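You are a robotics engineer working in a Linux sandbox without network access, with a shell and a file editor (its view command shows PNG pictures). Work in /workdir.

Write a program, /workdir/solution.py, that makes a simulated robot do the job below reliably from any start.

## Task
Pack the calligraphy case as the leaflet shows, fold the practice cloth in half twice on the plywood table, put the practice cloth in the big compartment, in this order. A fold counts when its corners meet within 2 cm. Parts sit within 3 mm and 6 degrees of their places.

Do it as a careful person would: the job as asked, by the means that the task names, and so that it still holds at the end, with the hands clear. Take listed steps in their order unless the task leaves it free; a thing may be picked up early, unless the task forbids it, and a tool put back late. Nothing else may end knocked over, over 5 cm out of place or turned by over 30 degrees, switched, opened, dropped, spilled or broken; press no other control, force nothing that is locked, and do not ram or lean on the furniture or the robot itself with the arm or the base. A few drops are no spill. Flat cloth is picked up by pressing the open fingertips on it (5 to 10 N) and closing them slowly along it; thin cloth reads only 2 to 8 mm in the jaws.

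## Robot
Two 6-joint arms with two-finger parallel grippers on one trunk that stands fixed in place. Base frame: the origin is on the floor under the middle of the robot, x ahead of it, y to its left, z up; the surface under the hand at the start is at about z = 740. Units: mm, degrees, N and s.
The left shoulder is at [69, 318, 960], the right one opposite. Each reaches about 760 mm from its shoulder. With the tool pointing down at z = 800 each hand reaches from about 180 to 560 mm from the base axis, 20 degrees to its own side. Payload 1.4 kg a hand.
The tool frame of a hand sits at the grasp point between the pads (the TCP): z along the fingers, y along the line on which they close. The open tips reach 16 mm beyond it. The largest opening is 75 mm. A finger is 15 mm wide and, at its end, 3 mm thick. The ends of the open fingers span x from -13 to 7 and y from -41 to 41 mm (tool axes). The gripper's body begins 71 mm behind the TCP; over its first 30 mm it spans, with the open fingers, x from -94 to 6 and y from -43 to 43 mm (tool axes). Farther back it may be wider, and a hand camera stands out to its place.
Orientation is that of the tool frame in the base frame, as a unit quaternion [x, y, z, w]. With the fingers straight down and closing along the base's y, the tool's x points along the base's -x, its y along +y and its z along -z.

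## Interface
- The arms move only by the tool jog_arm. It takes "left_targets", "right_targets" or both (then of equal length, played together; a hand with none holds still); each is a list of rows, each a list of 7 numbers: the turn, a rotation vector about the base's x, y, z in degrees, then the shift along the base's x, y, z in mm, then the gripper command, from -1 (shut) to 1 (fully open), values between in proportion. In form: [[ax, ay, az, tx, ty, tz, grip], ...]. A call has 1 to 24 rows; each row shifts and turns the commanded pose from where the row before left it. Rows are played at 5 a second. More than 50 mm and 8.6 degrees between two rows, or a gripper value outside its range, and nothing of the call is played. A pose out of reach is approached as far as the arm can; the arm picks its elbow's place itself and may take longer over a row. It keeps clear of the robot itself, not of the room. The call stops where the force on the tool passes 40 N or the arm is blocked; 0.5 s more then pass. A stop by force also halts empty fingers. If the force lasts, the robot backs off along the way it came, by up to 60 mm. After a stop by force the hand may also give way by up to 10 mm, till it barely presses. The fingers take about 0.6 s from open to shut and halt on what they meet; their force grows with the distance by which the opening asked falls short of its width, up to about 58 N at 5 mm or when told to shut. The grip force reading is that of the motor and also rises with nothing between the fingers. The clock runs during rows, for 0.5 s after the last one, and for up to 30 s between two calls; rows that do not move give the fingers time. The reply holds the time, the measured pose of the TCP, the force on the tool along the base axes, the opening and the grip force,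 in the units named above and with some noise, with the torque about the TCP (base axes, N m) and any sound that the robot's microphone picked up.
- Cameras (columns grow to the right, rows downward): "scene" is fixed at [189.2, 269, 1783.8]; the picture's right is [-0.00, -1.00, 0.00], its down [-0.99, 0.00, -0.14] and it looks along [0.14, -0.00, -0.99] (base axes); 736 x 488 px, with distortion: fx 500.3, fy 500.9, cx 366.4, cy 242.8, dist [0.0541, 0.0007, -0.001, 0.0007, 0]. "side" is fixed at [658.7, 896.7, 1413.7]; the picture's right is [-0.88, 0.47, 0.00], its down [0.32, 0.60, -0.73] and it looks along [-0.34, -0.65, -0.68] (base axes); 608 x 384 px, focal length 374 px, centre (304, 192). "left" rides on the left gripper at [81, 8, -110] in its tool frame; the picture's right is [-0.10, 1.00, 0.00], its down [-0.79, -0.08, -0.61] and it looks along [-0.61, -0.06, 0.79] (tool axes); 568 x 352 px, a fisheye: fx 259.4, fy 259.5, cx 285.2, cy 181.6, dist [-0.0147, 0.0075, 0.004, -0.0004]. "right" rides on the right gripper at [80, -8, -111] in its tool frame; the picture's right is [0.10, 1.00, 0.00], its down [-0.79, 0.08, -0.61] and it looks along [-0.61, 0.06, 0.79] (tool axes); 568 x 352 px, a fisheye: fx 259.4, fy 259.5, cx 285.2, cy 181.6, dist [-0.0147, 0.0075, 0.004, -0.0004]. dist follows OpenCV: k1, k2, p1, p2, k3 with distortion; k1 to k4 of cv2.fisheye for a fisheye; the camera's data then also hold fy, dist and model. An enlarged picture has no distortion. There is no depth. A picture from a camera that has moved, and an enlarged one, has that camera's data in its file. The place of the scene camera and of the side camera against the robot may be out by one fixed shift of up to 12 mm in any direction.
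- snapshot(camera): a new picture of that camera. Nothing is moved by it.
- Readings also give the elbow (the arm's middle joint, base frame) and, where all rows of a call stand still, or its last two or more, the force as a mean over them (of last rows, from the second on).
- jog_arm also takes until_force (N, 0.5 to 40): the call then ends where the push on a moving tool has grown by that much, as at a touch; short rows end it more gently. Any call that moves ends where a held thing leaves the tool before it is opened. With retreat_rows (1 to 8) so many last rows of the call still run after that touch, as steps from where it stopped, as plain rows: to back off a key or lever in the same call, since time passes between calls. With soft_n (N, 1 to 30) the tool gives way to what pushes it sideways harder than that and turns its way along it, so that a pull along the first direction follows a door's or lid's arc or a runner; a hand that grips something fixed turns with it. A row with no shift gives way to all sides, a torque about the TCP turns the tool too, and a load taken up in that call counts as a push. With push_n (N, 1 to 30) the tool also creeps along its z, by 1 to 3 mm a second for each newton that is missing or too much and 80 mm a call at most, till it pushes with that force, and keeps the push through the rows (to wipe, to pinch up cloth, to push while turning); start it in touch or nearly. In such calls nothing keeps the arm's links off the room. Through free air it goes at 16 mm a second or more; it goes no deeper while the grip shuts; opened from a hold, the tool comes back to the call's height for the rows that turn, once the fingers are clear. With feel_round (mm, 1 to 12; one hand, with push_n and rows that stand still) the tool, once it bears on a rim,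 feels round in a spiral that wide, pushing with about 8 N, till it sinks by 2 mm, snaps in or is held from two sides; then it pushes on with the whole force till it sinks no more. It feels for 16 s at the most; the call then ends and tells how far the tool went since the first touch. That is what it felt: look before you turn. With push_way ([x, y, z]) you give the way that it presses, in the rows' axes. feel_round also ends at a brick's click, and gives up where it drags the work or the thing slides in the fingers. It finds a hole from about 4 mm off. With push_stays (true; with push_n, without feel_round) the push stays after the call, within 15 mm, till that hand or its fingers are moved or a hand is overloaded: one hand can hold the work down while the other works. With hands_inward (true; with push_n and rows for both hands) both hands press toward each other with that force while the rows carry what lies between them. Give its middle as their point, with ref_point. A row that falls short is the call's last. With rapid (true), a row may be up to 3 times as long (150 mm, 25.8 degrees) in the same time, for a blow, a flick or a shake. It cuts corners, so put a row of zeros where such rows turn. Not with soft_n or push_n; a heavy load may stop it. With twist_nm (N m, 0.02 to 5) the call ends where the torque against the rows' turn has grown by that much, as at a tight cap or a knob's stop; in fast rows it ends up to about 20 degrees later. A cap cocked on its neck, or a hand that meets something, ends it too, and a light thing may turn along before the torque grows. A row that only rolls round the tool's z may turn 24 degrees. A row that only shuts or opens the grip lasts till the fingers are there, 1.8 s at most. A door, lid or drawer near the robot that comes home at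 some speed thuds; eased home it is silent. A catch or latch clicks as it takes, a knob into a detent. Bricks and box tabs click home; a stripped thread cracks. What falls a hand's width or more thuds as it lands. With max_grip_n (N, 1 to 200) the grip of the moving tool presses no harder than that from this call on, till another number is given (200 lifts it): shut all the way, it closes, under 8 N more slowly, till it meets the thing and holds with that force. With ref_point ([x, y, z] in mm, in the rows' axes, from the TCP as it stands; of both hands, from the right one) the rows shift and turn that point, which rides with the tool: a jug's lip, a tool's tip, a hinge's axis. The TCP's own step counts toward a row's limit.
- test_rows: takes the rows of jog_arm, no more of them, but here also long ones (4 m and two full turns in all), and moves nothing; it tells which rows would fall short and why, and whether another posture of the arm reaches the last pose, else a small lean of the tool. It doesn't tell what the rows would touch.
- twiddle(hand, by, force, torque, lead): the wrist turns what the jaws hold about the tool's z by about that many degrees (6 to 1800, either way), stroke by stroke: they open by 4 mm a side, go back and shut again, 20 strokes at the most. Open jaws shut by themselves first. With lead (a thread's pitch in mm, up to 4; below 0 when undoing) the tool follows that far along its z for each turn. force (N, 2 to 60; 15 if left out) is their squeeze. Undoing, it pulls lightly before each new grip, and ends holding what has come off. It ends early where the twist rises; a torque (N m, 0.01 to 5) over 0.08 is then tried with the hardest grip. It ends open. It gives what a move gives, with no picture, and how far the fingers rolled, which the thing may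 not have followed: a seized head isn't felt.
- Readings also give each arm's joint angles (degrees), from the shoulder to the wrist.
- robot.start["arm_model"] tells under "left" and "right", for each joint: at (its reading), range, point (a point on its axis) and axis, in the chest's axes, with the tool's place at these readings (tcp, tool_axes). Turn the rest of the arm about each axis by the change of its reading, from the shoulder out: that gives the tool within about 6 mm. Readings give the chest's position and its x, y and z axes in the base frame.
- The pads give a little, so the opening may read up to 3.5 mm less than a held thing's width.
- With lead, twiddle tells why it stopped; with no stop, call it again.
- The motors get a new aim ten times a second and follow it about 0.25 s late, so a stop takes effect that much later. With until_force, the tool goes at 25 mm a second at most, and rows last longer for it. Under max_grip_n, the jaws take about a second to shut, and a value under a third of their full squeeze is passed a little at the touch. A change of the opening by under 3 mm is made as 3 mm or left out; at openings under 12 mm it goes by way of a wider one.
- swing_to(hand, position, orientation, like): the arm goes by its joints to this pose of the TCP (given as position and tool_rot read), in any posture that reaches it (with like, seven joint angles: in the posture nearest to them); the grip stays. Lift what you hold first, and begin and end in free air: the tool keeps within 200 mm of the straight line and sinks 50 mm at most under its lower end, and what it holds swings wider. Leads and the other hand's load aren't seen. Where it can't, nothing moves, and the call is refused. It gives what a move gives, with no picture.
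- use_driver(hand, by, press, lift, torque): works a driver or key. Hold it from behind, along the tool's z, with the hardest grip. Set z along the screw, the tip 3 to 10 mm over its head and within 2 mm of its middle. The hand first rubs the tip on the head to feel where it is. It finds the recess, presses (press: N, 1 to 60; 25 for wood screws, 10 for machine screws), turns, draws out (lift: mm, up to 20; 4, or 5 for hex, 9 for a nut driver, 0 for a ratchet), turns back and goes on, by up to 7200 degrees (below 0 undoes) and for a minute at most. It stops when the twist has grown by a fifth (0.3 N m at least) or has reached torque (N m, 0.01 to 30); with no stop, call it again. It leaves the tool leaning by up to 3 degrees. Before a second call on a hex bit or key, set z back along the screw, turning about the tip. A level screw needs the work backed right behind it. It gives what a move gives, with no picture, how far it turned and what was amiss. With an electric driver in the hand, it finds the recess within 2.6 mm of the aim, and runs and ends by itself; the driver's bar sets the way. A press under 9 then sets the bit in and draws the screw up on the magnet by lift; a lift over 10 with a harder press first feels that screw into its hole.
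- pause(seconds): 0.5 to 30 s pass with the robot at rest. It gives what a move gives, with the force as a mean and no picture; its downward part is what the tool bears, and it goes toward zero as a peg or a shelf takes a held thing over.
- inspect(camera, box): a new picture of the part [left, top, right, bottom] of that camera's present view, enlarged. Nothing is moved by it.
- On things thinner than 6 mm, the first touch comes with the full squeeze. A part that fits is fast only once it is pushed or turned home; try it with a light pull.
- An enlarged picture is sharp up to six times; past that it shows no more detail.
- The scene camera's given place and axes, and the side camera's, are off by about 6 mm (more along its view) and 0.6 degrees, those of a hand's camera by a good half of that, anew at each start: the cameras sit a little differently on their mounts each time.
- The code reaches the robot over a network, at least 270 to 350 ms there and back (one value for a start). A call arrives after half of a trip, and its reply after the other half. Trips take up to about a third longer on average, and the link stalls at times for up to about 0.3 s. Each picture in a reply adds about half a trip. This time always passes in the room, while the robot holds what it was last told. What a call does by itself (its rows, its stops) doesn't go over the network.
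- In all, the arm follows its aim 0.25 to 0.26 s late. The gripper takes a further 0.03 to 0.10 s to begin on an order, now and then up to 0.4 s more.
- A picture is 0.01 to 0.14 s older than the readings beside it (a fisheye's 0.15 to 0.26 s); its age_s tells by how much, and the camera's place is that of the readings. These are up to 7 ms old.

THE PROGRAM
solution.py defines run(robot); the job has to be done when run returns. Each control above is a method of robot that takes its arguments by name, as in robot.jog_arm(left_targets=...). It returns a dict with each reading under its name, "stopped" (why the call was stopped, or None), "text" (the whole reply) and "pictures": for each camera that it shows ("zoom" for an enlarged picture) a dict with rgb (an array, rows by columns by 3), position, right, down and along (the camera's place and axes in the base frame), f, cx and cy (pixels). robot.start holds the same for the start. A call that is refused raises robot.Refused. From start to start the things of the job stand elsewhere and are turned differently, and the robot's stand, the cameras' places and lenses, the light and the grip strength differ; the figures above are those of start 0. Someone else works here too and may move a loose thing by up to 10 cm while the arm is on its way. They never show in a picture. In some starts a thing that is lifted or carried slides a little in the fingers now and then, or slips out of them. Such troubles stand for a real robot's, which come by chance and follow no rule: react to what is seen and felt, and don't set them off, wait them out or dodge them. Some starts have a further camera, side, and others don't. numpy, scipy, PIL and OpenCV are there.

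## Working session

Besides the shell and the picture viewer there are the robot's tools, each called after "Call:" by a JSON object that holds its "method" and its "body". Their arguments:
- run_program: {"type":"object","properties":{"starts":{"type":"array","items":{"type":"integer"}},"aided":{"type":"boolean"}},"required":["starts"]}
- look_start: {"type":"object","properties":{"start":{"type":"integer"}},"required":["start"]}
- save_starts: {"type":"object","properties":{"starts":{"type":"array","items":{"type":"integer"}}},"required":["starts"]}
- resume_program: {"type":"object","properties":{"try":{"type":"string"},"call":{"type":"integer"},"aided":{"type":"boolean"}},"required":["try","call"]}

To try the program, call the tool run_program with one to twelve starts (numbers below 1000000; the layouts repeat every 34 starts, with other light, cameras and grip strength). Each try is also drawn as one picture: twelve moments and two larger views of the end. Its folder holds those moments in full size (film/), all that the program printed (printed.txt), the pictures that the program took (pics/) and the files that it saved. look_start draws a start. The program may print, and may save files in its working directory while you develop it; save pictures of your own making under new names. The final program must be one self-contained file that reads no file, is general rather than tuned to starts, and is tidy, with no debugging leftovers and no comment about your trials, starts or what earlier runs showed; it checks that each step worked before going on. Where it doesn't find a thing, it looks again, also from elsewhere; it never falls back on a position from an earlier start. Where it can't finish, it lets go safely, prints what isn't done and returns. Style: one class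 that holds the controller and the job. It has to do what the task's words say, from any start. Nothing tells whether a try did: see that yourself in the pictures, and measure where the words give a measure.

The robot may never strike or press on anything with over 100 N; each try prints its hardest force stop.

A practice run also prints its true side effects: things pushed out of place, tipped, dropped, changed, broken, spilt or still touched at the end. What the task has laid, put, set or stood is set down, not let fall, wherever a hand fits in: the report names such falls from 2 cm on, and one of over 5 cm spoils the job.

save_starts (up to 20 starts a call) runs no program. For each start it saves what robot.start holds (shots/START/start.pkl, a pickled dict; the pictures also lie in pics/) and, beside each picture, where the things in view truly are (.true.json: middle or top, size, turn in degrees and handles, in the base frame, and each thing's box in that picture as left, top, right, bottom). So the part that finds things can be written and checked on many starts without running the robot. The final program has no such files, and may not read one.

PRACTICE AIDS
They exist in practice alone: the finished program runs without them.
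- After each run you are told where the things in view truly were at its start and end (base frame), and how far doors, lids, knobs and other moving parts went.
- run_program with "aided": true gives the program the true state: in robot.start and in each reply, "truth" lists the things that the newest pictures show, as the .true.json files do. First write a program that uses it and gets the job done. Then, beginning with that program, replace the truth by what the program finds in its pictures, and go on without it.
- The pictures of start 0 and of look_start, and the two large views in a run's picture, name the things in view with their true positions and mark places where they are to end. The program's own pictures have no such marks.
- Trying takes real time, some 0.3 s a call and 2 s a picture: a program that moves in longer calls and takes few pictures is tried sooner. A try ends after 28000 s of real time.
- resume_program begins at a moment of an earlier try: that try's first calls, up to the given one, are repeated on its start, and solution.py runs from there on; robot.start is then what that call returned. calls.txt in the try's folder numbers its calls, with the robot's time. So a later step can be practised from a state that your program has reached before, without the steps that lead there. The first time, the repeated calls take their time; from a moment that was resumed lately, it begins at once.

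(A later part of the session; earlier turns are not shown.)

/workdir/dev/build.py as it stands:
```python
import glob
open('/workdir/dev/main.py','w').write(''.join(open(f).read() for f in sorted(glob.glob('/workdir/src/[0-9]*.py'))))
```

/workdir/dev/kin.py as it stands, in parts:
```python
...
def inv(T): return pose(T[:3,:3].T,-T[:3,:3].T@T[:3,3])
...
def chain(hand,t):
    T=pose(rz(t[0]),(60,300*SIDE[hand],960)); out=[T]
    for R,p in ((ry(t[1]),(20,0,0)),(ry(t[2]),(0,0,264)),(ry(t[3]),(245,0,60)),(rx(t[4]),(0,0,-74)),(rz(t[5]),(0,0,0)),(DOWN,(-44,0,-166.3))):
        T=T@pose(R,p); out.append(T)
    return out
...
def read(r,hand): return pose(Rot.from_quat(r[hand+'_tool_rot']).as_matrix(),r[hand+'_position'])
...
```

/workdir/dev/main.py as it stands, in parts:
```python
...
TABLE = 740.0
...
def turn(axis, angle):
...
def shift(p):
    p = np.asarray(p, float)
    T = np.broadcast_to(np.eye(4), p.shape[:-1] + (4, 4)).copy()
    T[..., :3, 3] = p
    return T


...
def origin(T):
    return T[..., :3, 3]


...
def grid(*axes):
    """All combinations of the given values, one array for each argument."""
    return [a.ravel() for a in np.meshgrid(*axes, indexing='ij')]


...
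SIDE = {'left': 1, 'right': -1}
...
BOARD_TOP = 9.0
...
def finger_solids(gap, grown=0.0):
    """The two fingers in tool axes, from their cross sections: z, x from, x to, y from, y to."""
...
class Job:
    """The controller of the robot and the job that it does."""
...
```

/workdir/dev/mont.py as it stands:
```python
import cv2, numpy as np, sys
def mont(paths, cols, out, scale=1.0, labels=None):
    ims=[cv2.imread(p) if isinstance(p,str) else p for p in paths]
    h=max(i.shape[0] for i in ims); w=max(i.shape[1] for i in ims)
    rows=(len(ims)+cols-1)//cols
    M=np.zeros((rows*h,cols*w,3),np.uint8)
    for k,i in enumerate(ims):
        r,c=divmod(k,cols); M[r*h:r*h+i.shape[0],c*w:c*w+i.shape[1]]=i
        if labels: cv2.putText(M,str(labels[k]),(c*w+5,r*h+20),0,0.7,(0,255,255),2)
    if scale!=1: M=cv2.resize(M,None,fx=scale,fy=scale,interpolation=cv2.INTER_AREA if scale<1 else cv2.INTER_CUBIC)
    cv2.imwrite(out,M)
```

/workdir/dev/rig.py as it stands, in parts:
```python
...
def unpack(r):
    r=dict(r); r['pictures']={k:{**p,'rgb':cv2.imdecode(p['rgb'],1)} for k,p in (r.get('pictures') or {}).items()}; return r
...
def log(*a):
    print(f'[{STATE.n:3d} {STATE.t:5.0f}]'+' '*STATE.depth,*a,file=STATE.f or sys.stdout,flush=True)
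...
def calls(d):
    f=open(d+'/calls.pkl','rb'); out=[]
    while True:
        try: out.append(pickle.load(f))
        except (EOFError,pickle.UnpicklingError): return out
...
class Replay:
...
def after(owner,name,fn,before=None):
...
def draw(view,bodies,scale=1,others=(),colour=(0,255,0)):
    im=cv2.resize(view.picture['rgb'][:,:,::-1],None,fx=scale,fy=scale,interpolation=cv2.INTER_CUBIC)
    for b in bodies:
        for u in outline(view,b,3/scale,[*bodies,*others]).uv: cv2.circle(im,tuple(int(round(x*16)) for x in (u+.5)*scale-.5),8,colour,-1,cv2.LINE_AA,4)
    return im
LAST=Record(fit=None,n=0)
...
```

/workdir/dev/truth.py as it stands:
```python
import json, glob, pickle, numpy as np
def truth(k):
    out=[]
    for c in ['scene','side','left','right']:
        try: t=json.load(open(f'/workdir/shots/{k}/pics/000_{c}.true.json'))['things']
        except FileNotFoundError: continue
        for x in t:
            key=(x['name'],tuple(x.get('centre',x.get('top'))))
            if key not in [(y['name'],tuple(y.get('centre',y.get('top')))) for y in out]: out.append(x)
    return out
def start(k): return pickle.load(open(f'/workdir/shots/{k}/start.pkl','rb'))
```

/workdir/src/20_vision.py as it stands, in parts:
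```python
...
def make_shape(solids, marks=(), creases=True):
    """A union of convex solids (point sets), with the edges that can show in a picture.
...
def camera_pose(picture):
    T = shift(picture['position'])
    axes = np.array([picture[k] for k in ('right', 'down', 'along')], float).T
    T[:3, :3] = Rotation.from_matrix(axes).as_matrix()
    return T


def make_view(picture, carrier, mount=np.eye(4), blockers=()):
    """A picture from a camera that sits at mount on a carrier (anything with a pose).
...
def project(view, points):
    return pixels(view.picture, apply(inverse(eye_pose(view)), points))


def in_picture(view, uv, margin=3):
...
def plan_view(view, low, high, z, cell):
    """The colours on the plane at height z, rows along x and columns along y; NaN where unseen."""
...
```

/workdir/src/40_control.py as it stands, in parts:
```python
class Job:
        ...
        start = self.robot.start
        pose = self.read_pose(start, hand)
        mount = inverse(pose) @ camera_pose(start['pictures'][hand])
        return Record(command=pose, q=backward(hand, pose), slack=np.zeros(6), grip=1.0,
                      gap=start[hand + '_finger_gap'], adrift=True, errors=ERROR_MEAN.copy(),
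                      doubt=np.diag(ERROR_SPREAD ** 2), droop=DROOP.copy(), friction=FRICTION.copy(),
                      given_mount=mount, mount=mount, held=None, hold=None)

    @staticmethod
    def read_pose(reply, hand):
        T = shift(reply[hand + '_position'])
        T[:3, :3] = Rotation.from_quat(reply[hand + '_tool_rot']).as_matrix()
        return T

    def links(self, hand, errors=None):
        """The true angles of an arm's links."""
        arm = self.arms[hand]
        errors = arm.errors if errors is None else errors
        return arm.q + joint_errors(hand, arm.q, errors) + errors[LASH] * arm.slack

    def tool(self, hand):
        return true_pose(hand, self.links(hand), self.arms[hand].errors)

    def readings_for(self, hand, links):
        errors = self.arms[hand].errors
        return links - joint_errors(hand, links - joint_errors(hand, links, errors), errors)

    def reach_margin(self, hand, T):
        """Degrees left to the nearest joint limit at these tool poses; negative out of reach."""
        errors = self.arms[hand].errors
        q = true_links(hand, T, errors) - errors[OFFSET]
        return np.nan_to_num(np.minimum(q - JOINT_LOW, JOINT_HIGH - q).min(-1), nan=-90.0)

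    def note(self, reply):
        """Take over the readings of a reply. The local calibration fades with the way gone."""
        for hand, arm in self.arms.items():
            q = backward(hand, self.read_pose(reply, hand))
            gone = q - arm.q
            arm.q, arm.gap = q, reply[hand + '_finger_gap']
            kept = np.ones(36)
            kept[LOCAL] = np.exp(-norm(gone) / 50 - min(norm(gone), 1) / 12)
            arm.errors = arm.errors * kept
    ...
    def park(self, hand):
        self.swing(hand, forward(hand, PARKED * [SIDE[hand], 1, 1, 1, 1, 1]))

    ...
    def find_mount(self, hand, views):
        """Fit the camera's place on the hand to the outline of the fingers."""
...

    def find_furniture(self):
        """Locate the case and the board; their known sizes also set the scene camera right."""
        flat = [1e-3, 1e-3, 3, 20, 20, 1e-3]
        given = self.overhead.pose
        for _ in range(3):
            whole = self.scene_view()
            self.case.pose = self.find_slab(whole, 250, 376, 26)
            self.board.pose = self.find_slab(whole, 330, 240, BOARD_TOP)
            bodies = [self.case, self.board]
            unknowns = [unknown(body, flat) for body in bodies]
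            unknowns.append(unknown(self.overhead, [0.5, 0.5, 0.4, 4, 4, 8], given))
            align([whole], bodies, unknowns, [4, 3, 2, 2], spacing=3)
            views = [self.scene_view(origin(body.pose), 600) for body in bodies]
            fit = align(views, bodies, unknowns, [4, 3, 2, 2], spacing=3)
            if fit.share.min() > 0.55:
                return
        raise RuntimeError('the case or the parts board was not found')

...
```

Call:
{"method": "run_program", "body": {"starts": [9,16,13], "aided": true}}

```text
start 9: the program ran to its end; ended at 110 s after 83 calls; force stops 0; side effects: none; picture: runs/010_start9/film.png
truly, at the start (base frame, mm): beige writing brush middle [363.0, 428.0, 764.0], turned -90.0 degrees; brass paperweight middle [225.0, 402.0, 758.0], turned -7.0 degrees; brown writing brush middle [363.0, 388.0, 764.0], turned -90.0 degrees; brass paperweight middle [457.0, 497.0, 758.0], turned -165.0 degrees; ink stone middle [220.0, 279.0, 760.0], turned 148.0 degrees; black ink bottle middle [436.0, 343.0, 782.0], turned -90.0 degrees; stone seal middle [519.0, 240.0, 768.0], turned -171.0 degrees; seal paste pot middle [539.0, 435.0, 757.0], turned -144.0 degrees; ink stone cover middle [358.0, 305.0, 757.0], turned -90.0 degrees; paste pot cover middle [339.0, 525.0, 754.0], turned 172.0 degrees; practice cloth middle [364.0, 69.0, 741.0], its own corners [[190.0, 214.0, 741.0], [187.0, -60.0, 741.0], [530.0, -68.0, 741.0], [533.0, 205.0, 741.0]], 100% lying open; plywood table top [548.0, 55.0, 740.0], turned 90.0 degrees; big compartment top [348.0, -195.0, 744.0], turned -90.0 degrees; calligraphy parts board middle [363.0, 375.0, 750.0], turned -90.0 degrees; calligraphy leaflet middle [658.0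, 52.0, 873.0], turned -88.0 degrees; calligraphy case middle [348.0, -290.0, 753.0], turned -90.0 degrees
truly, at the end (base frame, mm): beige writing brush middle [363.0, 428.0, 764.0], turned -90.0 degrees; brass paperweight middle [225.0, 402.0, 758.0], turned -7.0 degrees; brown writing brush middle [363.0, 388.0, 764.0], turned -90.0 degrees; brass paperweight middle [457.0, 497.0, 758.0], turned -165.0 degrees; ink stone middle [220.0, 279.0, 760.0], turned 148.0 degrees; black ink bottle middle [436.0, 343.0, 782.0], turned -90.0 degrees; stone seal middle [519.0, 240.0, 768.0], turned -171.0 degrees; seal paste pot middle [539.0, 435.0, 757.0], turned -144.0 degrees; ink stone cover middle [358.0, 305.0, 757.0], turned -90.0 degrees; paste pot cover middle [339.0, 525.0, 754.0], turned 172.0 degrees; practice cloth middle [364.0, 69.0, 741.0], its own corners [[190.0, 214.0, 741.0], [187.0, -60.0, 741.0], [530.0, -68.0, 741.0], [533.0, 205.0, 741.0]], 100% lying open; plywood table top [548.0, 55.0, 740.0], turned 90.0 degrees; big compartment top [348.0, -195.0, 744.0], turned -90.0 degrees; letter rail middle [321.0, -702.0, 759.0], turned -90.0 degrees; blue letter tile middle [388.0, -639.0, 780.0], turned -90.0 degrees; orange letter tile middle [388.0, -681.0, 780.0], turned -90.0 degrees

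start 16: the program crashed; ended at 10 s after 11 calls; force stops 0; side effects: none; picture: runs/010_start16/film.png
truly, at the start (base frame, mm): beige writing brush middle [513.0, 528.0, 764.0], turned -90.0 degrees; brass paperweight middle [356.0, 496.0, 758.0], turned -40.0 degrees; brown writing brush middle [513.0, 488.0, 764.0], turned -90.0 degrees; brass paperweight middle [408.0, 620.0, 749.0], turned -112.0 degrees; ink stone middle [376.0, 390.0, 760.0], turned 126.0 degrees; black ink bottle middle [586.0, 443.0, 782.0], turned -90.0 degrees; stone seal middle [543.0, 298.0, 751.0], turned -91.0 degrees; seal paste pot middle [693.0, 542.0, 756.0], turned 167.0 degrees; ink stone cover middle [508.0, 405.0, 757.0], turned -90.0 degrees; paste pot cover middle [648.0, 467.0, 763.0], turned -90.0 degrees; practice cloth middle [514.0, 169.0, 741.0], its own corners [[340.0, 314.0, 741.0], [337.0, 40.0, 741.0], [680.0, 32.0, 741.0], [683.0, 305.0, 741.0]], 100% lying open; plywood table top [698.0, 155.0, 740.0], turned 90.0 degrees; big compartment top [498.0, -95.0, 744.0], turned -90.0 degrees; calligraphy parts board middle [513.0, 475.0, 750.0], turned -90.0 degrees; calligraphy case middle [498.0, -190.0, 753.0], turned -90.0 degrees
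truly, at the end (base frame, mm): beige writing brush middle [513.0, 528.0, 764.0], turned -90.0 degrees; brass paperweight middle [356.0, 496.0, 758.0], turned -40.0 degrees; brown writing brush middle [513.0, 488.0, 764.0], turned -90.0 degrees; brass paperweight middle [408.0, 620.0, 749.0], turned -112.0 degrees; ink stone middle [376.0, 390.0, 760.0], turned 126.0 degrees; black ink bottle middle [586.0, 443.0, 782.0], turned -90.0 degrees; stone seal middle [543.0, 298.0, 751.0], turned -91.0 degrees; seal paste pot middle [693.0, 542.0, 756.0], turned 167.0 degrees; ink stone cover middle [508.0, 405.0, 757.0], turned -90.0 degrees; paste pot cover middle [648.0, 467.0, 763.0], turned -90.0 degrees; practice cloth middle [514.0, 169.0, 741.0], its own corners [[340.0, 314.0, 741.0], [337.0, 40.0, 741.0], [680.0, 32.0, 741.0], [683.0, 305.0, 741.0]], 100% lying open; plywood table top [698.0, 155.0, 740.0], turned 90.0 degrees; big compartment top [498.0, -95.0, 744.0], turned -90.0 degrees; letter rail middle [471.0, -602.0, 759.0], turned -90.0 degrees
Traceback (most recent call last):
  File "solution.py", line 6, in run
    j.find_furniture()
    ~~~~~~~~~~~~~~~~^^
  File "/workdir/dev/rig.py", line 53, in new
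    r=old(*a,**k)
  File "/workdir/dev/main.py", line 760, in find_furniture
    raise RuntimeError('the case or the parts board was not found')
RuntimeError: the case or the parts board was not found

start 13: the program ran to its end; ended at 105 s after 73 calls; force stops 0; side effects: none; picture: runs/010_start13/film.png
truly, at the start (base frame, mm): beige writing brush middle [411.0, 567.0, 764.0], turned -91.0 degrees; brass paperweight middle [252.0, 634.0, 758.0], turned -110.0 degrees; brown writing brush middle [411.0, 527.0, 764.0], turned -91.0 degrees; brass paperweight middle [453.0, 649.0, 756.0], turned -2.0 degrees; ink stone middle [297.0, 446.0, 760.0], turned -91.0 degrees; black ink bottle middle [522.0, 686.0, 756.0], turned 1.0 degrees; stone seal middle [288.0, 383.0, 768.0], turned 176.0 degrees; seal paste pot middle [564.0, 438.0, 760.0], turned -158.0 degrees; ink stone cover middle [404.0, 445.0, 757.0], turned -91.0 degrees; paste pot cover middle [545.0, 504.0, 763.0], turned -91.0 degrees; practice cloth middle [414.0, 219.0, 741.0], its own corners [[240.0, 364.0, 741.0], [237.0, 90.0, 741.0], [580.0, 82.0, 741.0], [583.0, 355.0, 741.0]], 100% lying open; plywood table top [598.0, 205.0, 740.0], turned 90.0 degrees; big compartment top [398.0, -45.0, 744.0], turned -90.0 degrees; calligraphy case middle [398.0, -140.0, 753.0], turned -90.0 degrees; calligraphy parts board middle [410.0, 515.0, 750.0], turned -91.0 degrees
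truly, at the end (base frame, mm): beige writing brush middle [411.0, 567.0, 764.0], turned -91.0 degrees; brass paperweight middle [252.0, 634.0, 758.0], turned -110.0 degrees; brown writing brush middle [411.0, 527.0, 764.0], turned -91.0 degrees; brass paperweight middle [453.0, 649.0, 756.0], turned -2.0 degrees; ink stone middle [297.0, 446.0, 760.0], turned -91.0 degrees; black ink bottle middle [522.0, 686.0, 756.0], turned 1.0 degrees; stone seal middle [288.0, 383.0, 768.0], turned 176.0 degrees; seal paste pot middle [564.0, 438.0, 760.0], turned -158.0 degrees; ink stone cover middle [404.0, 445.0, 757.0], turned -91.0 degrees; paste pot cover middle [545.0, 504.0, 763.0], turned -91.0 degrees; practice cloth middle [414.0, 219.0, 741.0], its own corners [[240.0, 364.0, 741.0], [237.0, 90.0, 741.0], [580.0, 82.0, 741.0], [583.0, 355.0, 741.0]], 100% lying open; plywood table top [598.0, 205.0, 740.0], turned 90.0 degrees; big compartment top [398.0, -45.0, 744.0], turned -90.0 degrees; letter rail middle [371.0, -552.0, 759.0], turned -90.0 degrees; red letter tile middle [438.0, -573.0, 780.0], turned -90.0 degrees; orange letter tile middle [438.0, -531.0, 780.0], turned -90.0 degrees
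```

```bash
cd /workdir && grep -v move runs/010_start9/log.txt | cut -c1-200; grep move runs/010_start9/log.txt | head -8| cut -c1-200;  grep -v move runs/010_start13/log.txt | head -8 | cut -c1-200; python - <<'EOF'
import sys; sys.path.insert(0,'/workdir/dev')
from rig import *
from mont import mont
j=Job(Replay('runs/010_start16'))
V=[]
after(Job,'scene_view',lambda r,*a:V.append(r))
try:
    for h in SIDE: j.park(h)
    j.find_furniture()
except RuntimeError as e: print(e,LAST.fit.share)
mont([draw(v,[j.case,j.board]) for v in V[-3:]],2,'view/a.png')
EOF
```

```text
[ 11     4] case [   0.     -0.     -0.12  351.33 -291.27  740.  ] board [  0.     0.    -0.15 367.83 374.64 740.  ] [0.94 0.8 ] cam [ 0.63  0.25 -0.06 -0.09  0.28  3.5 ]
[ 16    17] mount right 0.551947682185103 [  80.17   -9.62 -111.17] [-0.11  0.16  0.15 -1.75  0.3  -0.84]
[ 16    17] localise right True tries 1 [565   9] [0.9  0.66] corr [ 0.5  -3.31 -2.08 -3.71 -2.99 -2.87] sd [ 2.17  3.44  2.31 16.51 10.02 11.08] cpu 0.24
[ 19    21] localise right True tries 1 [687   0] [0.87 0.  ] corr [ 0.12 -0.32  1.13 -0.81 -0.48 -0.77] sd [0.5  0.44 0.55 2.27 1.98 1.89] cpu 0.1
[ 22    25] localise right True tries 1 [734  51] [0.93 0.96] corr [-0.03  0.59 -0.05  2.42 -0.22  1.48] sd [0.37 0.47 0.37 2.26 1.61 1.35] cpu 0.11
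[ 24    29] localise right True tries 1 [344   0] [0.96 0.  ] corr [ 0.39  0.31 -0.03  0.85 -1.65 -0.65] sd [0.4  0.42 0.27 1.72 2.   1.39] cpu 0.08
[ 26    32] localise right True tries 1 [379   0] [0.96 0.  ] corr [-0.01 -0.13 -0.13 -0.93  0.17  0.04] sd [0.25 0.23 0.2  1.05 1.14 0.6 ] cpu 0.07
[ 28    37] localise right True tries 1 [478   0] [0.98 0.  ] corr [ 0.17  0.3   0.08  1.   -0.64  1.91] sd [0.32 0.35 0.36 1.58 1.66 1.45] cpu 0.07
[ 30    40] localise right True tries 1 [518   0] [1. 0.] corr [-0.13  0.03 -0.07 -0.16  0.6   0.46] sd [0.24 0.22 0.25 0.9  1.03 0.64] cpu 0.07
[ 32    43] localise right True tries 1 [580   6] [0.89 0.67] corr [ 0.11 -0.22 -0.01 -1.07 -0.54 -0.26] sd [0.26 0.3  0.3  1.42 0.94 0.68] cpu 0.07
[ 34    46] localise right True tries 1 [626   3] [0.9  0.33] corr [ 0.13  0.08 -0.02  0.41 -0.48  0.22] sd [0.19 0.2  0.19 0.91 0.7  0.58] cpu 0.08
[ 36    50] localise right True tries 1 [686   0] [0.94 0.  ] corr [ 0.35  0.17  0.03  0.41 -1.71  0.25] sd [0.35 0.32 0.32 1.42 1.35 0.87] cpu 0.07
[ 38    52] localise right True tries 1 [652   0] [0.97 0.  ] corr [-0.04  0.04  0.02 -0.23 -0.03  0.35] sd [0.19 0.19 0.22 0.87 0.83 0.52] cpu 0.07
[ 43    60] mount left 0.30237914946246414 [  84.43    5.52 -116.72] [ 0.13  0.01 -0.23 -1.59 -0.42 -7.62]
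[ 43    60] localise left True tries 1 [502   0] [0.78 0.  ] corr [ -1.76  -3.04  -0.48 -12.67  -6.27  -2.9 ] sd [ 2.23  3.41  2.31 14.39 13.61 15.55] cpu 0.18
[ 47    64] localise left True tries 1 [667   0] [0.91 0.  ] corr [-0.09 -0.79 -0.39  0.12  1.68  3.68] sd [0.47 0.46 0.4  2.8  2.26 1.83] cpu 0.11
[ 51    69] localise left True tries 4 [235   0] [0.68 0.  ] corr [ 0.33  0.02  0.47 -1.51 -1.7   1.9 ] sd [0.44 0.46 0.53 2.   2.01 1.47] cpu 0.22
[ 54    74] localise left True tries 1 [78 86] [0.68 0.95] corr [ 0.11 -0.46 -0.52 -6.47  5.78 -3.02] sd [0.79 0.71 0.37 5.61 3.51 4.08] cpu 0.11
[ 58    78] localise left True tries 1 [ 0 97] [0.   0.93] corr [ 0.16 -0.09 -0.23  2.47  2.33 -1.72] sd [0.38 0.38 0.32 2.06 2.34 1.37] cpu 0.07
[ 61    82] localise left True tries 1 [  0 152] [0.   0.95] corr [-0.54  0.37  0.1   2.09  3.37  1.01] sd [0.44 0.35 0.27 1.78 1.94 0.95] cpu 0.07
[ 64    85] localise left True tries 1 [  0 163] [0.   0.95] corr [-0.21 -0.12  0.22 -0.56  1.37  0.38] sd [0.31 0.26 0.32 1.1  1.34 0.67] cpu 0.06
[ 67    88] localise left True tries 1 [  0 114] [0.   0.96] corr [ 0.18 -0.08  0.07 -0.35 -0.6  -0.31] sd [0.26 0.25 0.26 1.03 1.13 0.69] cpu 0.06
[ 70    92] localise left True tries 1 [  0 124] [0.   0.95] corr [-0.18 -0.02 -0.22  0.03  1.31  0.42] sd [0.22 0.21 0.24 0.84 0.94 0.62] cpu 0.07
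[ 73    97] localise left True tries 1 [260 101] [0.93 0.83] corr [ 0.12 -0.17  0.14 -1.36 -2.16  0.49] sd [0.36 0.41 0.32 1.83 1.45 0.85] cpu 0.1
[ 76   100] localise left True tries 1 [243 109] [0.9  0.76] corr [-0.14  0.15  0.08  0.36  0.16  0.41] sd [0.2  0.25 0.19 1.21 0.89 0.66] cpu 0.06
[ 79   104] localise left True tries 1 [197  92] [0.87 0.6 ] corr [-0.02 -0.05  0.   -0.93 -0.06 -0.15] sd [0.27 0.3  0.29 1.46 1.11 1.16] cpu 0.06
[ 82   107] localise left True tries 1 [162  84] [0.83 0.62] corr [-0.02 -0.01  0.05 -0.17  0.14  0.1 ] sd [0.18 0.21 0.19 1.08 0.8  0.84] cpu 0.06
[ 23    29] move right  to [ 349.2 -216.7  890. ] err [-1.2  0.8 -0.7] [ 0.   0.2 -0.2] lead [ 0.2  0.9 -1.   0.7  0.7  1. ] gap 74.9
[ 25    32] move right  to [ 349.2 -216.7  860. ] err [ 0.  -0.2  0. ] [ 0.  -0.2 -0.2] lead [ 0.   1.1  0.5 -0.5  0.1  0.2] gap 74.9
[ 27    37] move right  to [ 411.3 -407.9  890. ] err [-1.5 -0.6  1.3] [-0.1  0.3 -0.2] lead [-0.3  1.  -0.8  0.2 -0.5 -0.6] gap 74.9
[ 29    40] move right  to [ 411.3 -407.9  860. ] err [ 0.1 -0.7  1.3] [-0.2 -0.2 -0.2] lead [ 0.1  1.1  0.6 -0.8  0.1  0.2] gap 74.9
[ 31    43] move right  to [ 329.5 -397.   890. ] err [2.  0.6 3.5] [-0.1 -0.6 -0. ] lead [-0.6 -0.9  0.9 -0.8  0.7  0.9] gap 74.9
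[ 33    46] move right  to [ 329.5 -397.   860. ] err [-0.1  0.3 -1. ] [-0.1  0.3 -0.1] lead [-0.2  0.7  0.8 -0.8  0.3  0.2] gap 74.9
[ 35    50] move right  to [ 385.3 -207.   890. ] err [-2.2  1.1  0.1] [-0.1  0.1  0.2] lead [ 0.1  1.2 -1.2  0.7 -0.6 -0.7] gap 74.9
[ 37    52] move right  to [ 385.3 -207.   860. ] err [0.2 1.6 0.8] [ 0.  -0.1  0.2] lead [-0.2  1.   0.8 -0.8  0.   0. ] gap 74.9
[  5     4] case [   0.     -0.      0.08  396.59 -139.87  740.  ] board [ -0.     0.    -0.8  408.42 514.96 740.  ] [0.98 0.82] cam [ 0.3  -0.56  0.12  0.84  0.61  2.86]
[ 10    12] mount right 0.5058808040146195 [  82.13   -6.92 -110.58] [-0.19  0.03 -0.2   1.13 -1.09 -1.18]
[ 10    12] localise right True tries 1 [604  68] [0.9  0.87] corr [ 0.07  5.1   3.29  4.84 -4.1   0.64] sd [ 2.18  3.44  2.31 16.41 10.66 12.26] cpu 0.25
[ 13    16] localise right True tries 1 [708   0] [0.88 0.  ] corr [ 0.28 -0.14  1.   -3.08 -1.45  5.5 ] sd [0.45 0.48 0.53 2.26 2.15 1.54] cpu 0.11
[ 16    20] localise right True tries 1 [645  20] [0.9  0.55] corr [ 0.01  0.41  0.11  0.61 -2.03  0.46] sd [0.36 0.46 0.39 2.09 1.65 1.53] cpu 0.13
[ 18    24] localise right True tries 1 [324   0] [0.88 0.  ] corr [-0.06 -0.03 -0.    0.84  0.13  0.07] sd [0.4  0.4  0.28 1.85 2.17 1.46] cpu 0.1
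[ 20    26] localise right True tries 1 [373   0] [0.9 0. ] corr [ 0.13  0.22  0.17  1.31 -0.36  0.38] sd [0.28 0.25 0.29 0.98 1.09 0.65] cpu 0.08
[ 22    32] localise right True tries 1 [517   0] [0.91 0.  ] corr [ 0.21  0.58  0.17  2.   -0.26  1.96] sd [0.33 0.37 0.31 1.49 1.71 1.34] cpu 0.07
the case or the parts board was not found [0.31 0.83]
```

View /workdir/view/a.png

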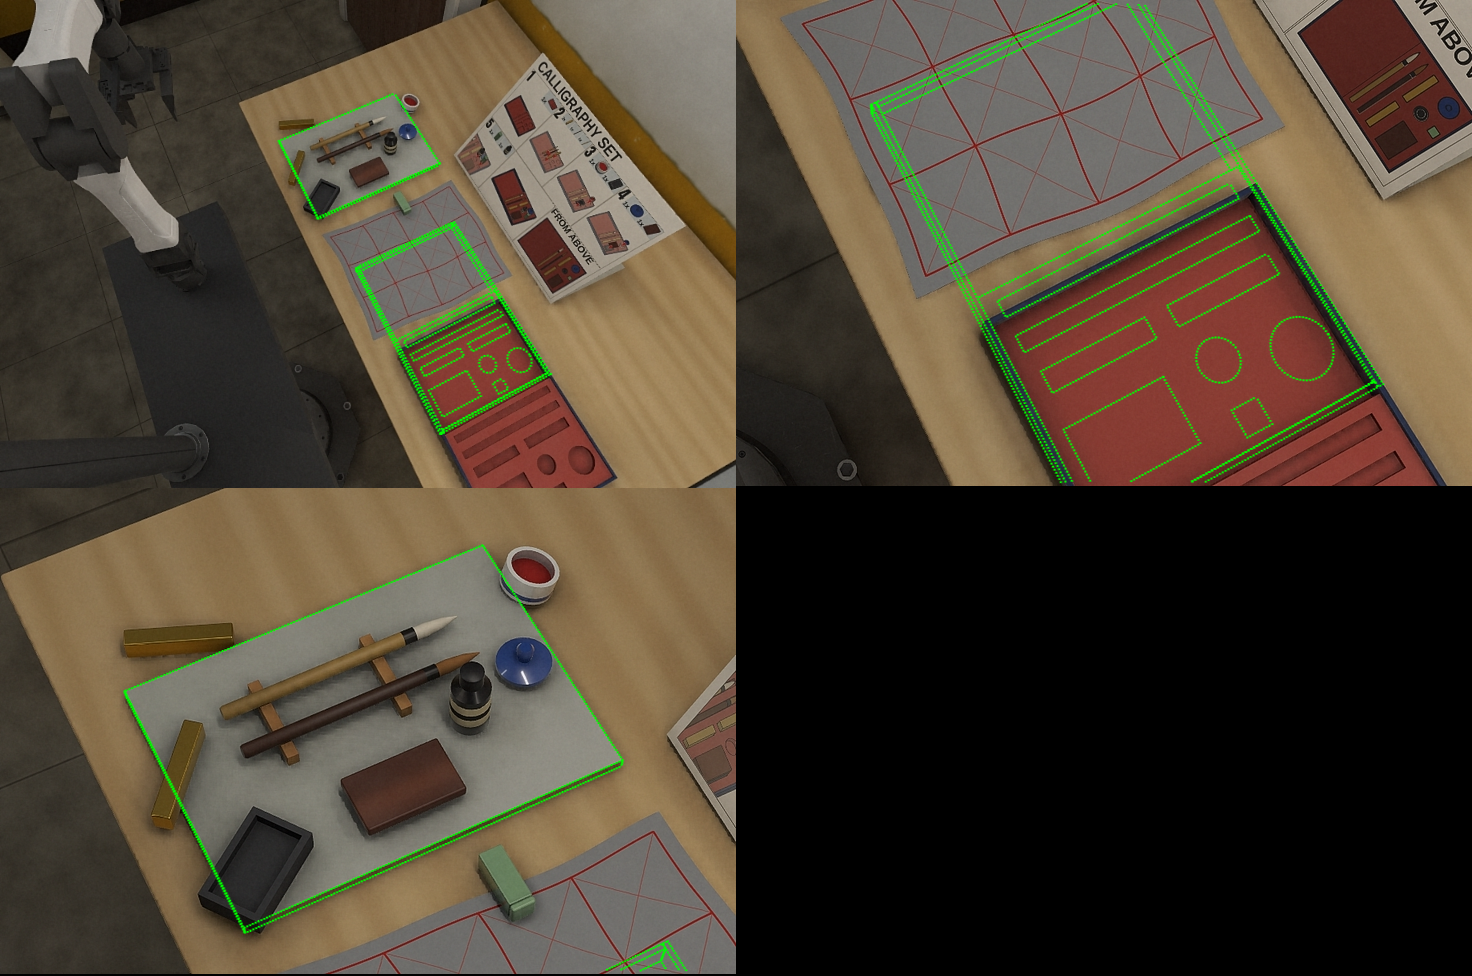

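```bash
cd /workdir && python - <<'EOF'
import sys; sys.path.insert(0,'/workdir/dev')
from rig import *
from truth import *
for k in range(34):
    s=start(k); p=s['pictures']['scene']; v=make_view(p,Record(pose=camera_pose(p)))
    t=truth(k); T={x['name']:x for x in t}; c=np.array(T['calligraphy case']['centre']); 
    G=np.stack(grid(np.linspace(-125,125,11),np.linspace(-188,188,11),[13]),1)+c
    parts=np.array([x['centre'] for x in t if any(w in x['name'] for w in('weight','ink','seal','pot'))])
    print(k,p['position'].round(),p['along'].round(2),p['right'].round(2),p['f'],p['rgb'].shape[:2],'case seen',in_picture(v,project(v,G)).mean().round(2),'parts',in_picture(v,project(v,parts),15).mean().round(2),'side' in s['pictures'],s['pictures']['left']['f'],s['pictures']['left']['rgb'].shape[:2])
EOF
```

```text
0 [ 189.  269. 1784.] [ 0.14 -0.   -0.99] [-0. -1.  0.] 500.3 (488, 736) case seen 1.0 parts 1.0 True 259.4 (352, 568)
1 [ -11.   15. 2107.] [ 0.29  0.04 -0.96] [ 0.15 -0.99  0.  ] 649.9 (488, 736) case seen 1.0 parts 1.0 True 259.4 (352, 568)
2 [ -59.  -54. 2062.] [ 0.37  0.17 -0.91] [ 0.41 -0.91  0.  ] 649.9 (488, 736) case seen 1.0 parts 1.0 True 259.4 (352, 568)
3 [ 215.  -22. 1787.] [ 0.12  0.24 -0.96] [ 0.89 -0.45  0.  ] 465.3 (488, 736) case seen 0.88 parts 1.0 True 259.4 (352, 568)
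4 [ 174.  182. 1786.] [ 0.16  0.   -0.99] [ 0.02 -1.    0.  ] 514.2 (488, 736) case seen 1.0 parts 1.0 True 259.4 (352, 568)
5 [ 187.  539. 1745.] [ 0.23 -0.29 -0.93] [-0.79 -0.61  0.  ] 469.4 (488, 736) case seen 1.0 parts 1.0 True 259.4 (352, 568)
6 [ 178.   21. 1778.] [ 0.17  0.18 -0.97] [ 0.72 -0.69  0.  ] 555.3 (488, 736) case seen 0.86 parts 1.0 True 259.4 (352, 568)
7 [ 331.   41. 1756.] [-0.04  0.24 -0.97] [0.99 0.15 0.  ] 401.4 (488, 736) case seen 0.9 parts 1.0 True 259.4 (352, 568)
8 [ 179.  138. 1798.] [ 0.18  0.08 -0.98] [ 0.41 -0.91  0.  ] 542.9 (488, 736) case seen 1.0 parts 1.0 True 259.4 (352, 568)
9 [ 101.  -43. 1789.] [ 0.24  0.17 -0.95] [ 0.57 -0.82  0.  ] 649.9 (488, 736) case seen 0.86 parts 1.0 True 259.4 (352, 568)
10 [ 286.  -95. 1748.] [ 0.15  0.25 -0.96] [ 0.87 -0.5   0.  ] 490.4 (488, 736) case seen 0.9 parts 1.0 True 259.4 (352, 568)
11 [ 191. -192. 1737.] [ 0.08  0.29 -0.95] [ 0.97 -0.25  0.  ] 490.3 (488, 736) case seen 0.84 parts 1.0 True 259.4 (352, 568)
12 [  46.   -6. 2081.] [ 0.31  0.15 -0.94] [ 0.44 -0.9   0.  ] 649.9 (488, 736) case seen 1.0 parts 1.0 True 259.4 (352, 568)
13 [ 145.  179. 1813.] [ 0.23  0.04 -0.97] [ 0.18 -0.98  0.  ] 649.9 (488, 736) case seen 1.0 parts 1.0 True 259.4 (352, 568)
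14 [ 506.  624. 2065.] [-0.14 -0.29 -0.95] [-0.9   0.44  0.  ] 591.1 (488, 736) case seen 1.0 parts 1.0 True 259.4 (352, 568)
15 [ 165.  203. 1796.] [ 0.2   0.05 -0.98] [ 0.25 -0.97  0.  ] 604.8 (488, 736) case seen 1.0 parts 1.0 True 259.4 (352, 568)
16 [ 266. -117. 1728.] [ 0.17  0.34 -0.92] [ 0.9  -0.44  0.  ] 456.9 (488, 736) case seen 0.83 parts 1.0 True 259.4 (352, 568)
17 [ 137.  -80. 1760.] [ 0.16  0.26 -0.95] [ 0.85 -0.53  0.  ] 476.7 (488, 736) case seen 0.87 parts 1.0 True 259.4 (352, 568)
18 [  86.  -85. 1768.] [ 0.27  0.14 -0.95] [ 0.47 -0.88  0.  ] 649.9 (488, 736) case seen 0.98 parts 1.0 True 259.4 (352, 568)
19 [ 415.   63. 1777.] [-0.    0.11 -0.99] [1.   0.03 0.  ] 419.0 (488, 736) case seen 0.91 parts 1.0 True 259.4 (352, 568)
20 [ 458.  -17. 1782.] [-0.09  0.18 -0.98] [0.9  0.44 0.  ] 463.9 (488, 736) case seen 0.9 parts 1.0 True 259.4 (352, 568)
21 [ 268.   82. 1840.] [ 0.12  0.11 -0.99] [ 0.7  -0.72  0.  ] 399.7 (488, 736) case seen 1.0 parts 1.0 True 259.4 (352, 568)
22 [ 114.   91. 1746.] [ 0.21  0.14 -0.97] [ 0.56 -0.83  0.  ] 537.3 (488, 736) case seen 1.0 parts 1.0 True 259.4 (352, 568)
23 [ 141. -147. 1761.] [ 0.14  0.29 -0.95] [ 0.9  -0.43  0.  ] 490.0 (488, 736) case seen 0.84 parts 1.0 True 259.4 (352, 568)
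24 [ 242.  486. 1752.] [ 0.16 -0.26 -0.95] [-0.86 -0.51  0.  ] 427.9 (488, 736) case seen 1.0 parts 1.0 True 259.4 (352, 568)
25 [ 154.  -16. 1781.] [ 0.17  0.15 -0.97] [ 0.67 -0.74  0.  ] 649.9 (488, 736) case seen 0.87 parts 1.0 True 259.4 (352, 568)
26 [ 376.   46. 1797.] [-0.03  0.15 -0.99] [0.98 0.2  0.  ] 398.2 (488, 736) case seen 0.96 parts 1.0 True 259.4 (352, 568)
27 [ 544.   78. 1778.] [-0.2   0.16 -0.97] [0.64 0.77 0.  ] 442.4 (488, 736) case seen 0.98 parts 1.0 True 259.4 (352, 568)
28 [ 694.  138. 2092.] [-0.29  0.02 -0.96] [0.05 1.   0.  ] 649.9 (488, 736) case seen 1.0 parts 1.0 True 259.4 (352, 568)
29 [ 204.  214. 1795.] [ 0.12  0.05 -0.99] [ 0.41 -0.91  0.  ] 504.1 (488, 736) case seen 1.0 parts 1.0 True 259.4 (352, 568)
30 [ 146.   27. 1757.] [ 0.22  0.19 -0.96] [ 0.66 -0.75  0.  ] 488.8 (488, 736) case seen 1.0 parts 1.0 True 259.4 (352, 568)
31 [  93.   40. 1774.] [ 0.28  0.24 -0.93] [ 0.64 -0.77  0.  ] 524.6 (488, 736) case seen 0.99 parts 1.0 True 259.4 (352, 568)
32 [ 240.  207. 1802.] [ 0.22 -0.07 -0.97] [-0.32 -0.95  0.  ] 649.9 (488, 736) case seen 1.0 parts 1.0 True 259.4 (352, 568)
33 [ 178.  -52. 1765.] [ 0.26  0.23 -0.94] [ 0.66 -0.75  0.  ] 607.7 (488, 736) case seen 0.82 parts 1.0 True 259.4 (352, 568)
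```

```bash
cd /workdir && python - <<'EOF'
p='src/40_control.py'; s=open(p).read()
a=s.index("    @staticmethod\n    def find_slab"); b=s.index("    def find_furniture")
s=s[:a]+'''    @staticmethod
    def find_slab(view, length, width, z, channels):
        """The pose of the rectangle inside which the ratio of two colour channels is highest."""
        cell, low = 3.0, np.array([60.0, -700.0])
        colour = plan_view(view, low, (860, 950), TABLE + z, cell)
        tint = cv2.GaussianBlur(np.log(colour[..., channels[0]] / colour[..., channels[1]]), (0, 0), 0.8)
        centre = (tint.shape[1] / 2, tint.shape[0] / 2)
        a, b = round(length / cell / 2), round(width / cell / 2)
        best = None
        for yaw in range(-30, 31, 2):
            spin = cv2.getRotationMatrix2D(centre, -yaw, 1)
            image = cv2.warpAffine(tint, spin, tint.shape[::-1], borderValue=np.nan)
            score = 1
            for axis, half, box in ((0, a, (2 * b, 1)), (1, b, (1, 2 * a))):
                rise = np.roll(image, -1, axis) - np.roll(image, 1, axis)
                for sign in (1, -1):
                    side = cv2.blur(np.nan_to_num(np.clip(sign * rise, 0, 0.25), nan=0.04), box)
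                    score = score * np.roll(side, sign * half, axis)
            score[:a] = score[-a:] = score[:, :b] = score[:, -b:] = 0
            row, column = np.unravel_index(score.argmax(), score.shape)
            if best is None or score.max() > best[0]:
                place = cv2.invertAffineTransform(spin) @ (column, row, 1)
                best = score.max(), shift([*(low + cell * place[::-1]), TABLE]) @ turn(Z, yaw)
        return best[1]

'''+s[b:]
s=s.replace("self.find_slab(whole, 250, 376, 26)","self.find_slab(whole, 240, 366, 24, (0, 1))").replace("self.find_slab(whole, 330, 240, BOARD_TOP)","self.find_slab(whole, 330, 240, BOARD_TOP, (2, 0))")
open(p,'w').write(s)
EOF
python dev/build.py; python - <<'EOF'
import sys; sys.path.insert(0,'/workdir/dev')
from rig import *
from truth import *
from mont import mont
for k in range(0,34):
    s=start(k); v=make_view(s['pictures']['scene'],Record(pose=camera_pose(s['pictures']['scene'])))
    T={x['name']:x for x in truth(k)}
    print(k,(origin(Job.find_slab(v,330,240,9,(2,0)))-T['calligraphy parts board']['centre'])[:2].round(),(origin(Job.find_slab(v,240,366,24,(0,1)))-T['calligraphy case']['centre'])[:2].round(),end=' | ')
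ims=[]
for d in ('runs/010_start9','runs/010_start13'):
    C=calls(d); j=Job(Replay(d))
    for h in ('right','left'):
        p=[unpack(c[2])['pictures'][h] for c in C if c[0]=='snapshot' and c[1]['camera']==h][0]
        v=make_view(p,Record(pose=np.eye(4))); print(j.find_mount(h,[v]),origin(j.arms[h].mount)); v.mount=j.arms[h].mount
        p['rgb']=((p['rgb']/255.)**.6*255).astype(np.uint8)
        ims.append(draw(v,[Record(shape=make_shape(finger_solids(75),creases=False),pose=np.eye(4))],2.2)[250:700,250:1000])
mont(ims,2,'view/a.png')
EOF
```

```text
0 [ -2. -13.] [  1. -26.] | 1 [-2. -1.] [ 1. -2.] | 2 [ 7. 10.] [4. 6.] | 3 [ 7. -8.] [  4. -12.] | 4 [ 3. -3.] [  7. -12.] | 5 [2. 2.] [-1. -5.] | 6 [-3. -5.] [ -9. -12.] | 7 [-12.   0.] [-9. -1.] | 8 [14. -7.] [13. -9.] | 9 [-9. -4.] [-9. -2.] | 10 [-1. 13.] [-4. 12.] | 11 [-18.  24.] [-18.  14.] | 12 [-4. -2.] [-7.  0.] | 13 [ -5. -12.] [ -5. -11.] | 14 [-4.  0.] [ 1. -6.] | 15 [ -5. -10.] [-14.  -5.] | 16 [21. -2.] [24. -3.] | 17 [3. 3.] [-6. -4.] | 18 [6. 8.] [3. 1.] | 19 [-3.  4.] [-8.  4.] | 20 [10.  1.] [10.  0.] | 21 [16. 24.] [19. 17.] | 22 [ -3. -16.] [  0. -11.] | 23 [ 6. 12.] [ 6. 11.] | 24 [-4.  4.] [-7. 12.] | 25 [9. 6.] [6. 5.] | 26 [17. 16.] [13. 12.] | 27 [1. 4.] [1. 3.] | 28 [-12.   3.] [-3. -4.] | 29 [ 1. -3.] [-11.  -4.] | 30 [13. -1.] [ 7. -7.] | 31 [17. -7.] [ 17. -11.] | 32 [-1. -9.] [-7. -1.] | 33 [10.  4.] [10.  3.] | [  0     0] mount right 0.551947682185103 [  80.17   -9.62 -111.17] [-0.11  0.16  0.15 -1.75  0.3  -0.84]
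0.551947682185103 [  80.17   -9.62 -111.17]
[  0     0] mount left 0.4667540411035458 [  78.73   10.15 -112.23] [-0.09  0.12 -0.01  3.58  0.96 -0.89]
0.4667540411035458 [  78.73   10.15 -112.23]
[  0     0] mount right 0.5058808040146195 [  82.13   -6.92 -110.58] [-0.19  0.03 -0.2   1.13 -1.09 -1.18]
0.5058808040146195 [  82.13   -6.92 -110.58]
[  0     0] mount left 0.49901595638303337 [  80.14    9.   -108.69] [-0.21 -0.1  -0.07  0.01 -0.21  2.35]
0.49901595638303337 [  80.14    9.   -108.69]
```

View /workdir/view/a.png

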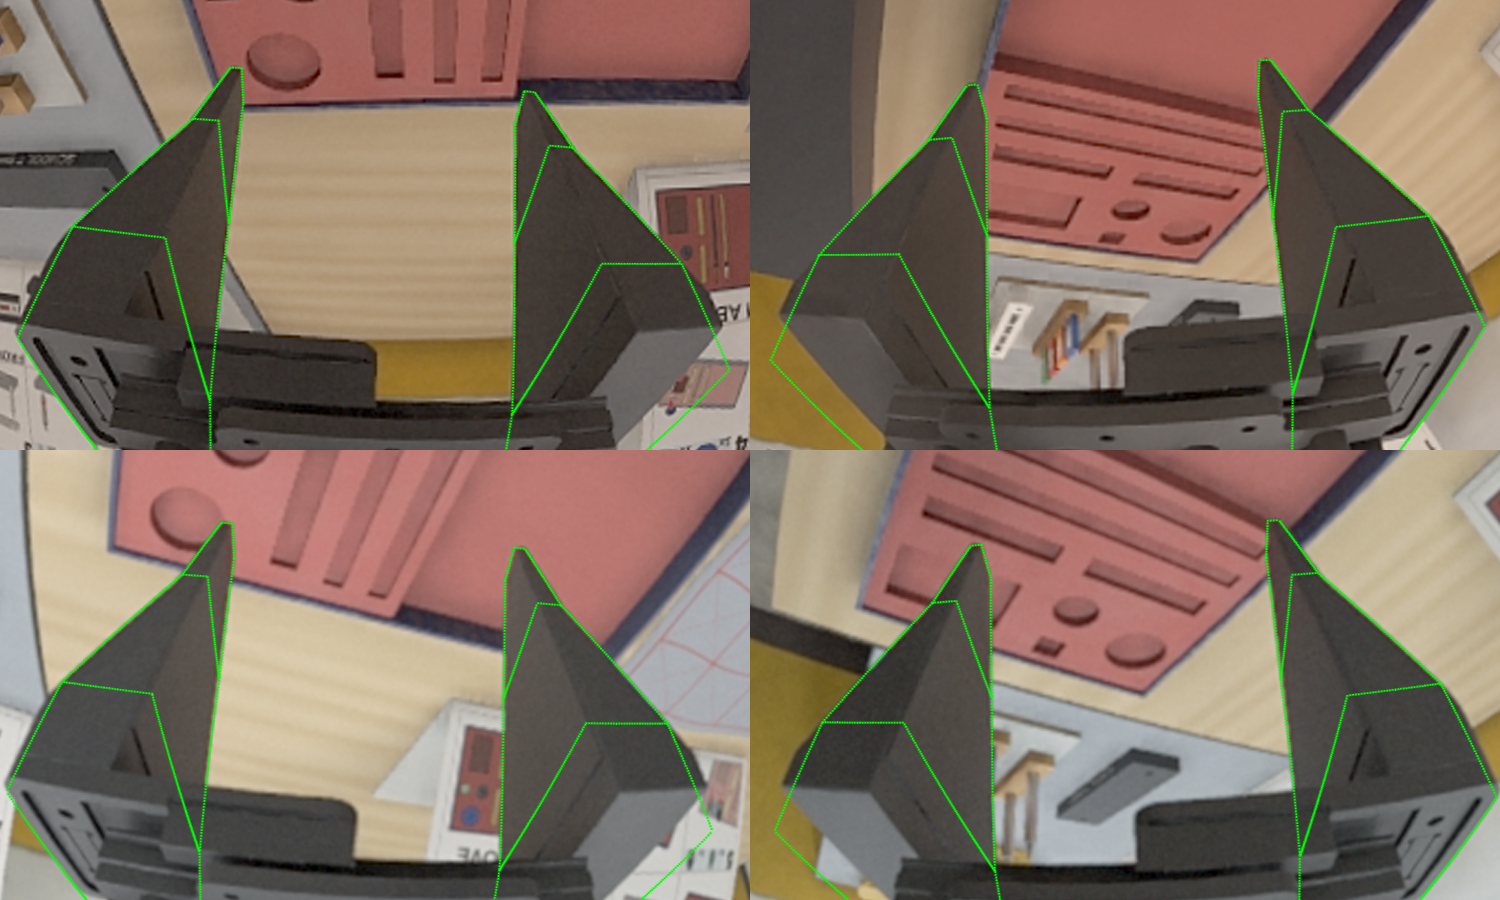

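```bash
cd /workdir/dev && cat > t9.py <<'EOF'
import pickle,numpy as np
from kin import *
np.set_printoptions(precision=2,suppress=True,linewidth=220)
def J(h,t):
    C=chain(h,t); ax=[2,1,1,1,0,2]; p=C[-1][:3,3]
    return np.array([np.r_[np.cross(C[j][:3,ax[j]],p-C[j][:3,3])/1000,C[j][:3,ax[j]]] for j in range(6)]).T
for s in (0,18):
  L=pickle.load(open(f'../runs/008_start{s}/prec.pkl','rb'))
  L=[x for x in L if x[0] in('pause','still','small')]
  for name in ('full','pos','posw'):
    A=[];b=[]
    for tag,h,c,q,F,M,t,ja in L:
        j=J(h,q); e=np.radians(c-q)
        if name=='full': G=np.linalg.inv(j.T)[:3]
        elif name=='pos': G=np.linalg.pinv(j[:3].T)
        else: G=np.c_[np.linalg.inv(j[:3,:3].T),np.zeros((3,3))]
        A.append(np.c_[-G*e,-G]); b.append(F)
    A=np.vstack(A);b=np.concatenate(b); x=np.linalg.lstsq(A,b,rcond=None)[0]; print(s,name,x,'res',(A@x-b).std().round(2),b.std().round(2))
  E=np.array([c-q for tag,h,c,q,F,M,t,ja in L]); T=np.array([J(h,q).T@np.r_[F,M] for tag,h,c,q,F,M,t,ja in L])
  print(np.linalg.lstsq(np.c_[np.radians(E),np.ones(len(E))],-T,rcond=None)[0].T)
EOF
python t9.py; cd ..; python - <<'EOF'
import sys; sys.path.insert(0,'/workdir/dev')
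from rig import *
s=calls('runs/010_start9')
print([c[2]['text'] for c in s if c[0]=='jog_arm'][0])
EOF
```

```text
0 full [39.35 55.54 34.7  13.45 17.5  -0.92 -0.62 -0.48 -0.52 -0.49 -0.56 -0.56] res 0.87 3.86
0 pos [  25.04   30.61  317.8    28.76    0.82 -136.5     0.45    0.87   -0.87    1.5    -1.09   -1.05] res 1.21 3.86
0 posw [ 41.79 -23.06 165.09   0.     0.     0.     0.03  -0.11   0.29   0.     0.     0.  ] res 1.4 3.86
[[ 16.91  -9.75 -11.53  -2.54  24.75 -12.91  -0.  ]
 [-20.33 -30.58  20.11  13.87 -15.81  15.15  -0.17]
 [ -2.7  -89.66  36.33  19.19  -8.81  16.59  -0.26]
 [ -5.   -82.72   6.17  17.5  -13.47  13.55  -0.21]
 [ 14.66  -3.2   -5.15  -1.87  10.78  -4.84  -0.01]
 [-16.64  19.94  36.5    9.42  22.49  -5.33   0.14]]
18 full [ 27.98  47.39  41.57   3.23 -20.12  -6.97 -10.58   1.56   1.58   1.54  -1.42 -10.63] res 0.81 3.51
18 pos [ 32.84  32.18 251.92  28.76  14.81  -8.25   0.2    0.2    0.12   0.33  -0.26  -0.24] res 0.94 3.51
18 posw [ 32.14 -25.37 136.68   0.     0.     0.     0.08  -0.1    0.24   0.     0.     0.  ] res 1.14 3.51
[[ 18.02   0.88   7.2    7.61  21.29  -7.04   0.08]
 [ 18.57   0.8   50.68  20.29   3.5  -11.14   0.02]
 [ 55.98 -47.75  89.03  45.57  19.18 -23.17   0.04]
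 [ 32.01 -45.08  46.36  32.14  12.35 -13.21   0.01]
 [ 15.04  -2.18  -1.19   1.7    9.33   0.31   0.02]
 [  3.1    9.88   8.74   4.14   2.1   -0.4    0.03]]
time_s: 29.0
left_position: [130.9, 571.2, 995.5]
left_tool_rot: [-0.605, 0.796, 0.015, 0.016]
left_contact_force: [-0.7, -3.8, -1.8]
left_mean force: [-1.41, -3.49, -1.81]
left_ft_torque: [0.04, 0.03, -0.05]
left_finger_gap: 74.9
left_gripper_force: 0.1
left_joint angles: [-75.1, 9.2, 0.0, 90.8, 77.6, 90.2, -0.6]
left_elbow: [76.1, 359.9, 1221.0]
right_position: [344.7, -217.4, 886.9]
right_tool_rot: [-0.547, 0.834, 0.062, 0.04]
right_contact_force: [-6.1, -1.7, -1.3]
right_mean force: [-6.2, -2.58, -1.38]
right_ft_torque: [-0.05, -0.09, -0.1]
right_finger_gap: 74.9
right_gripper_force: 0.1
right_joint angles: [18.0, 12.6, 0.0, 111.2, 53.7, 81.9, -48.4]
right_elbow: [134.1, -276.0, 1218.0]
right joints allow a turn about the tool's z of: [180.0, -70.0]
chest position: [0.0, 0.1, 959.9]
chest axes: [[1.0, 0.0, 0.0], [0.0, 1.0, 0.0], [0.0, 0.0, 1.0]]
```

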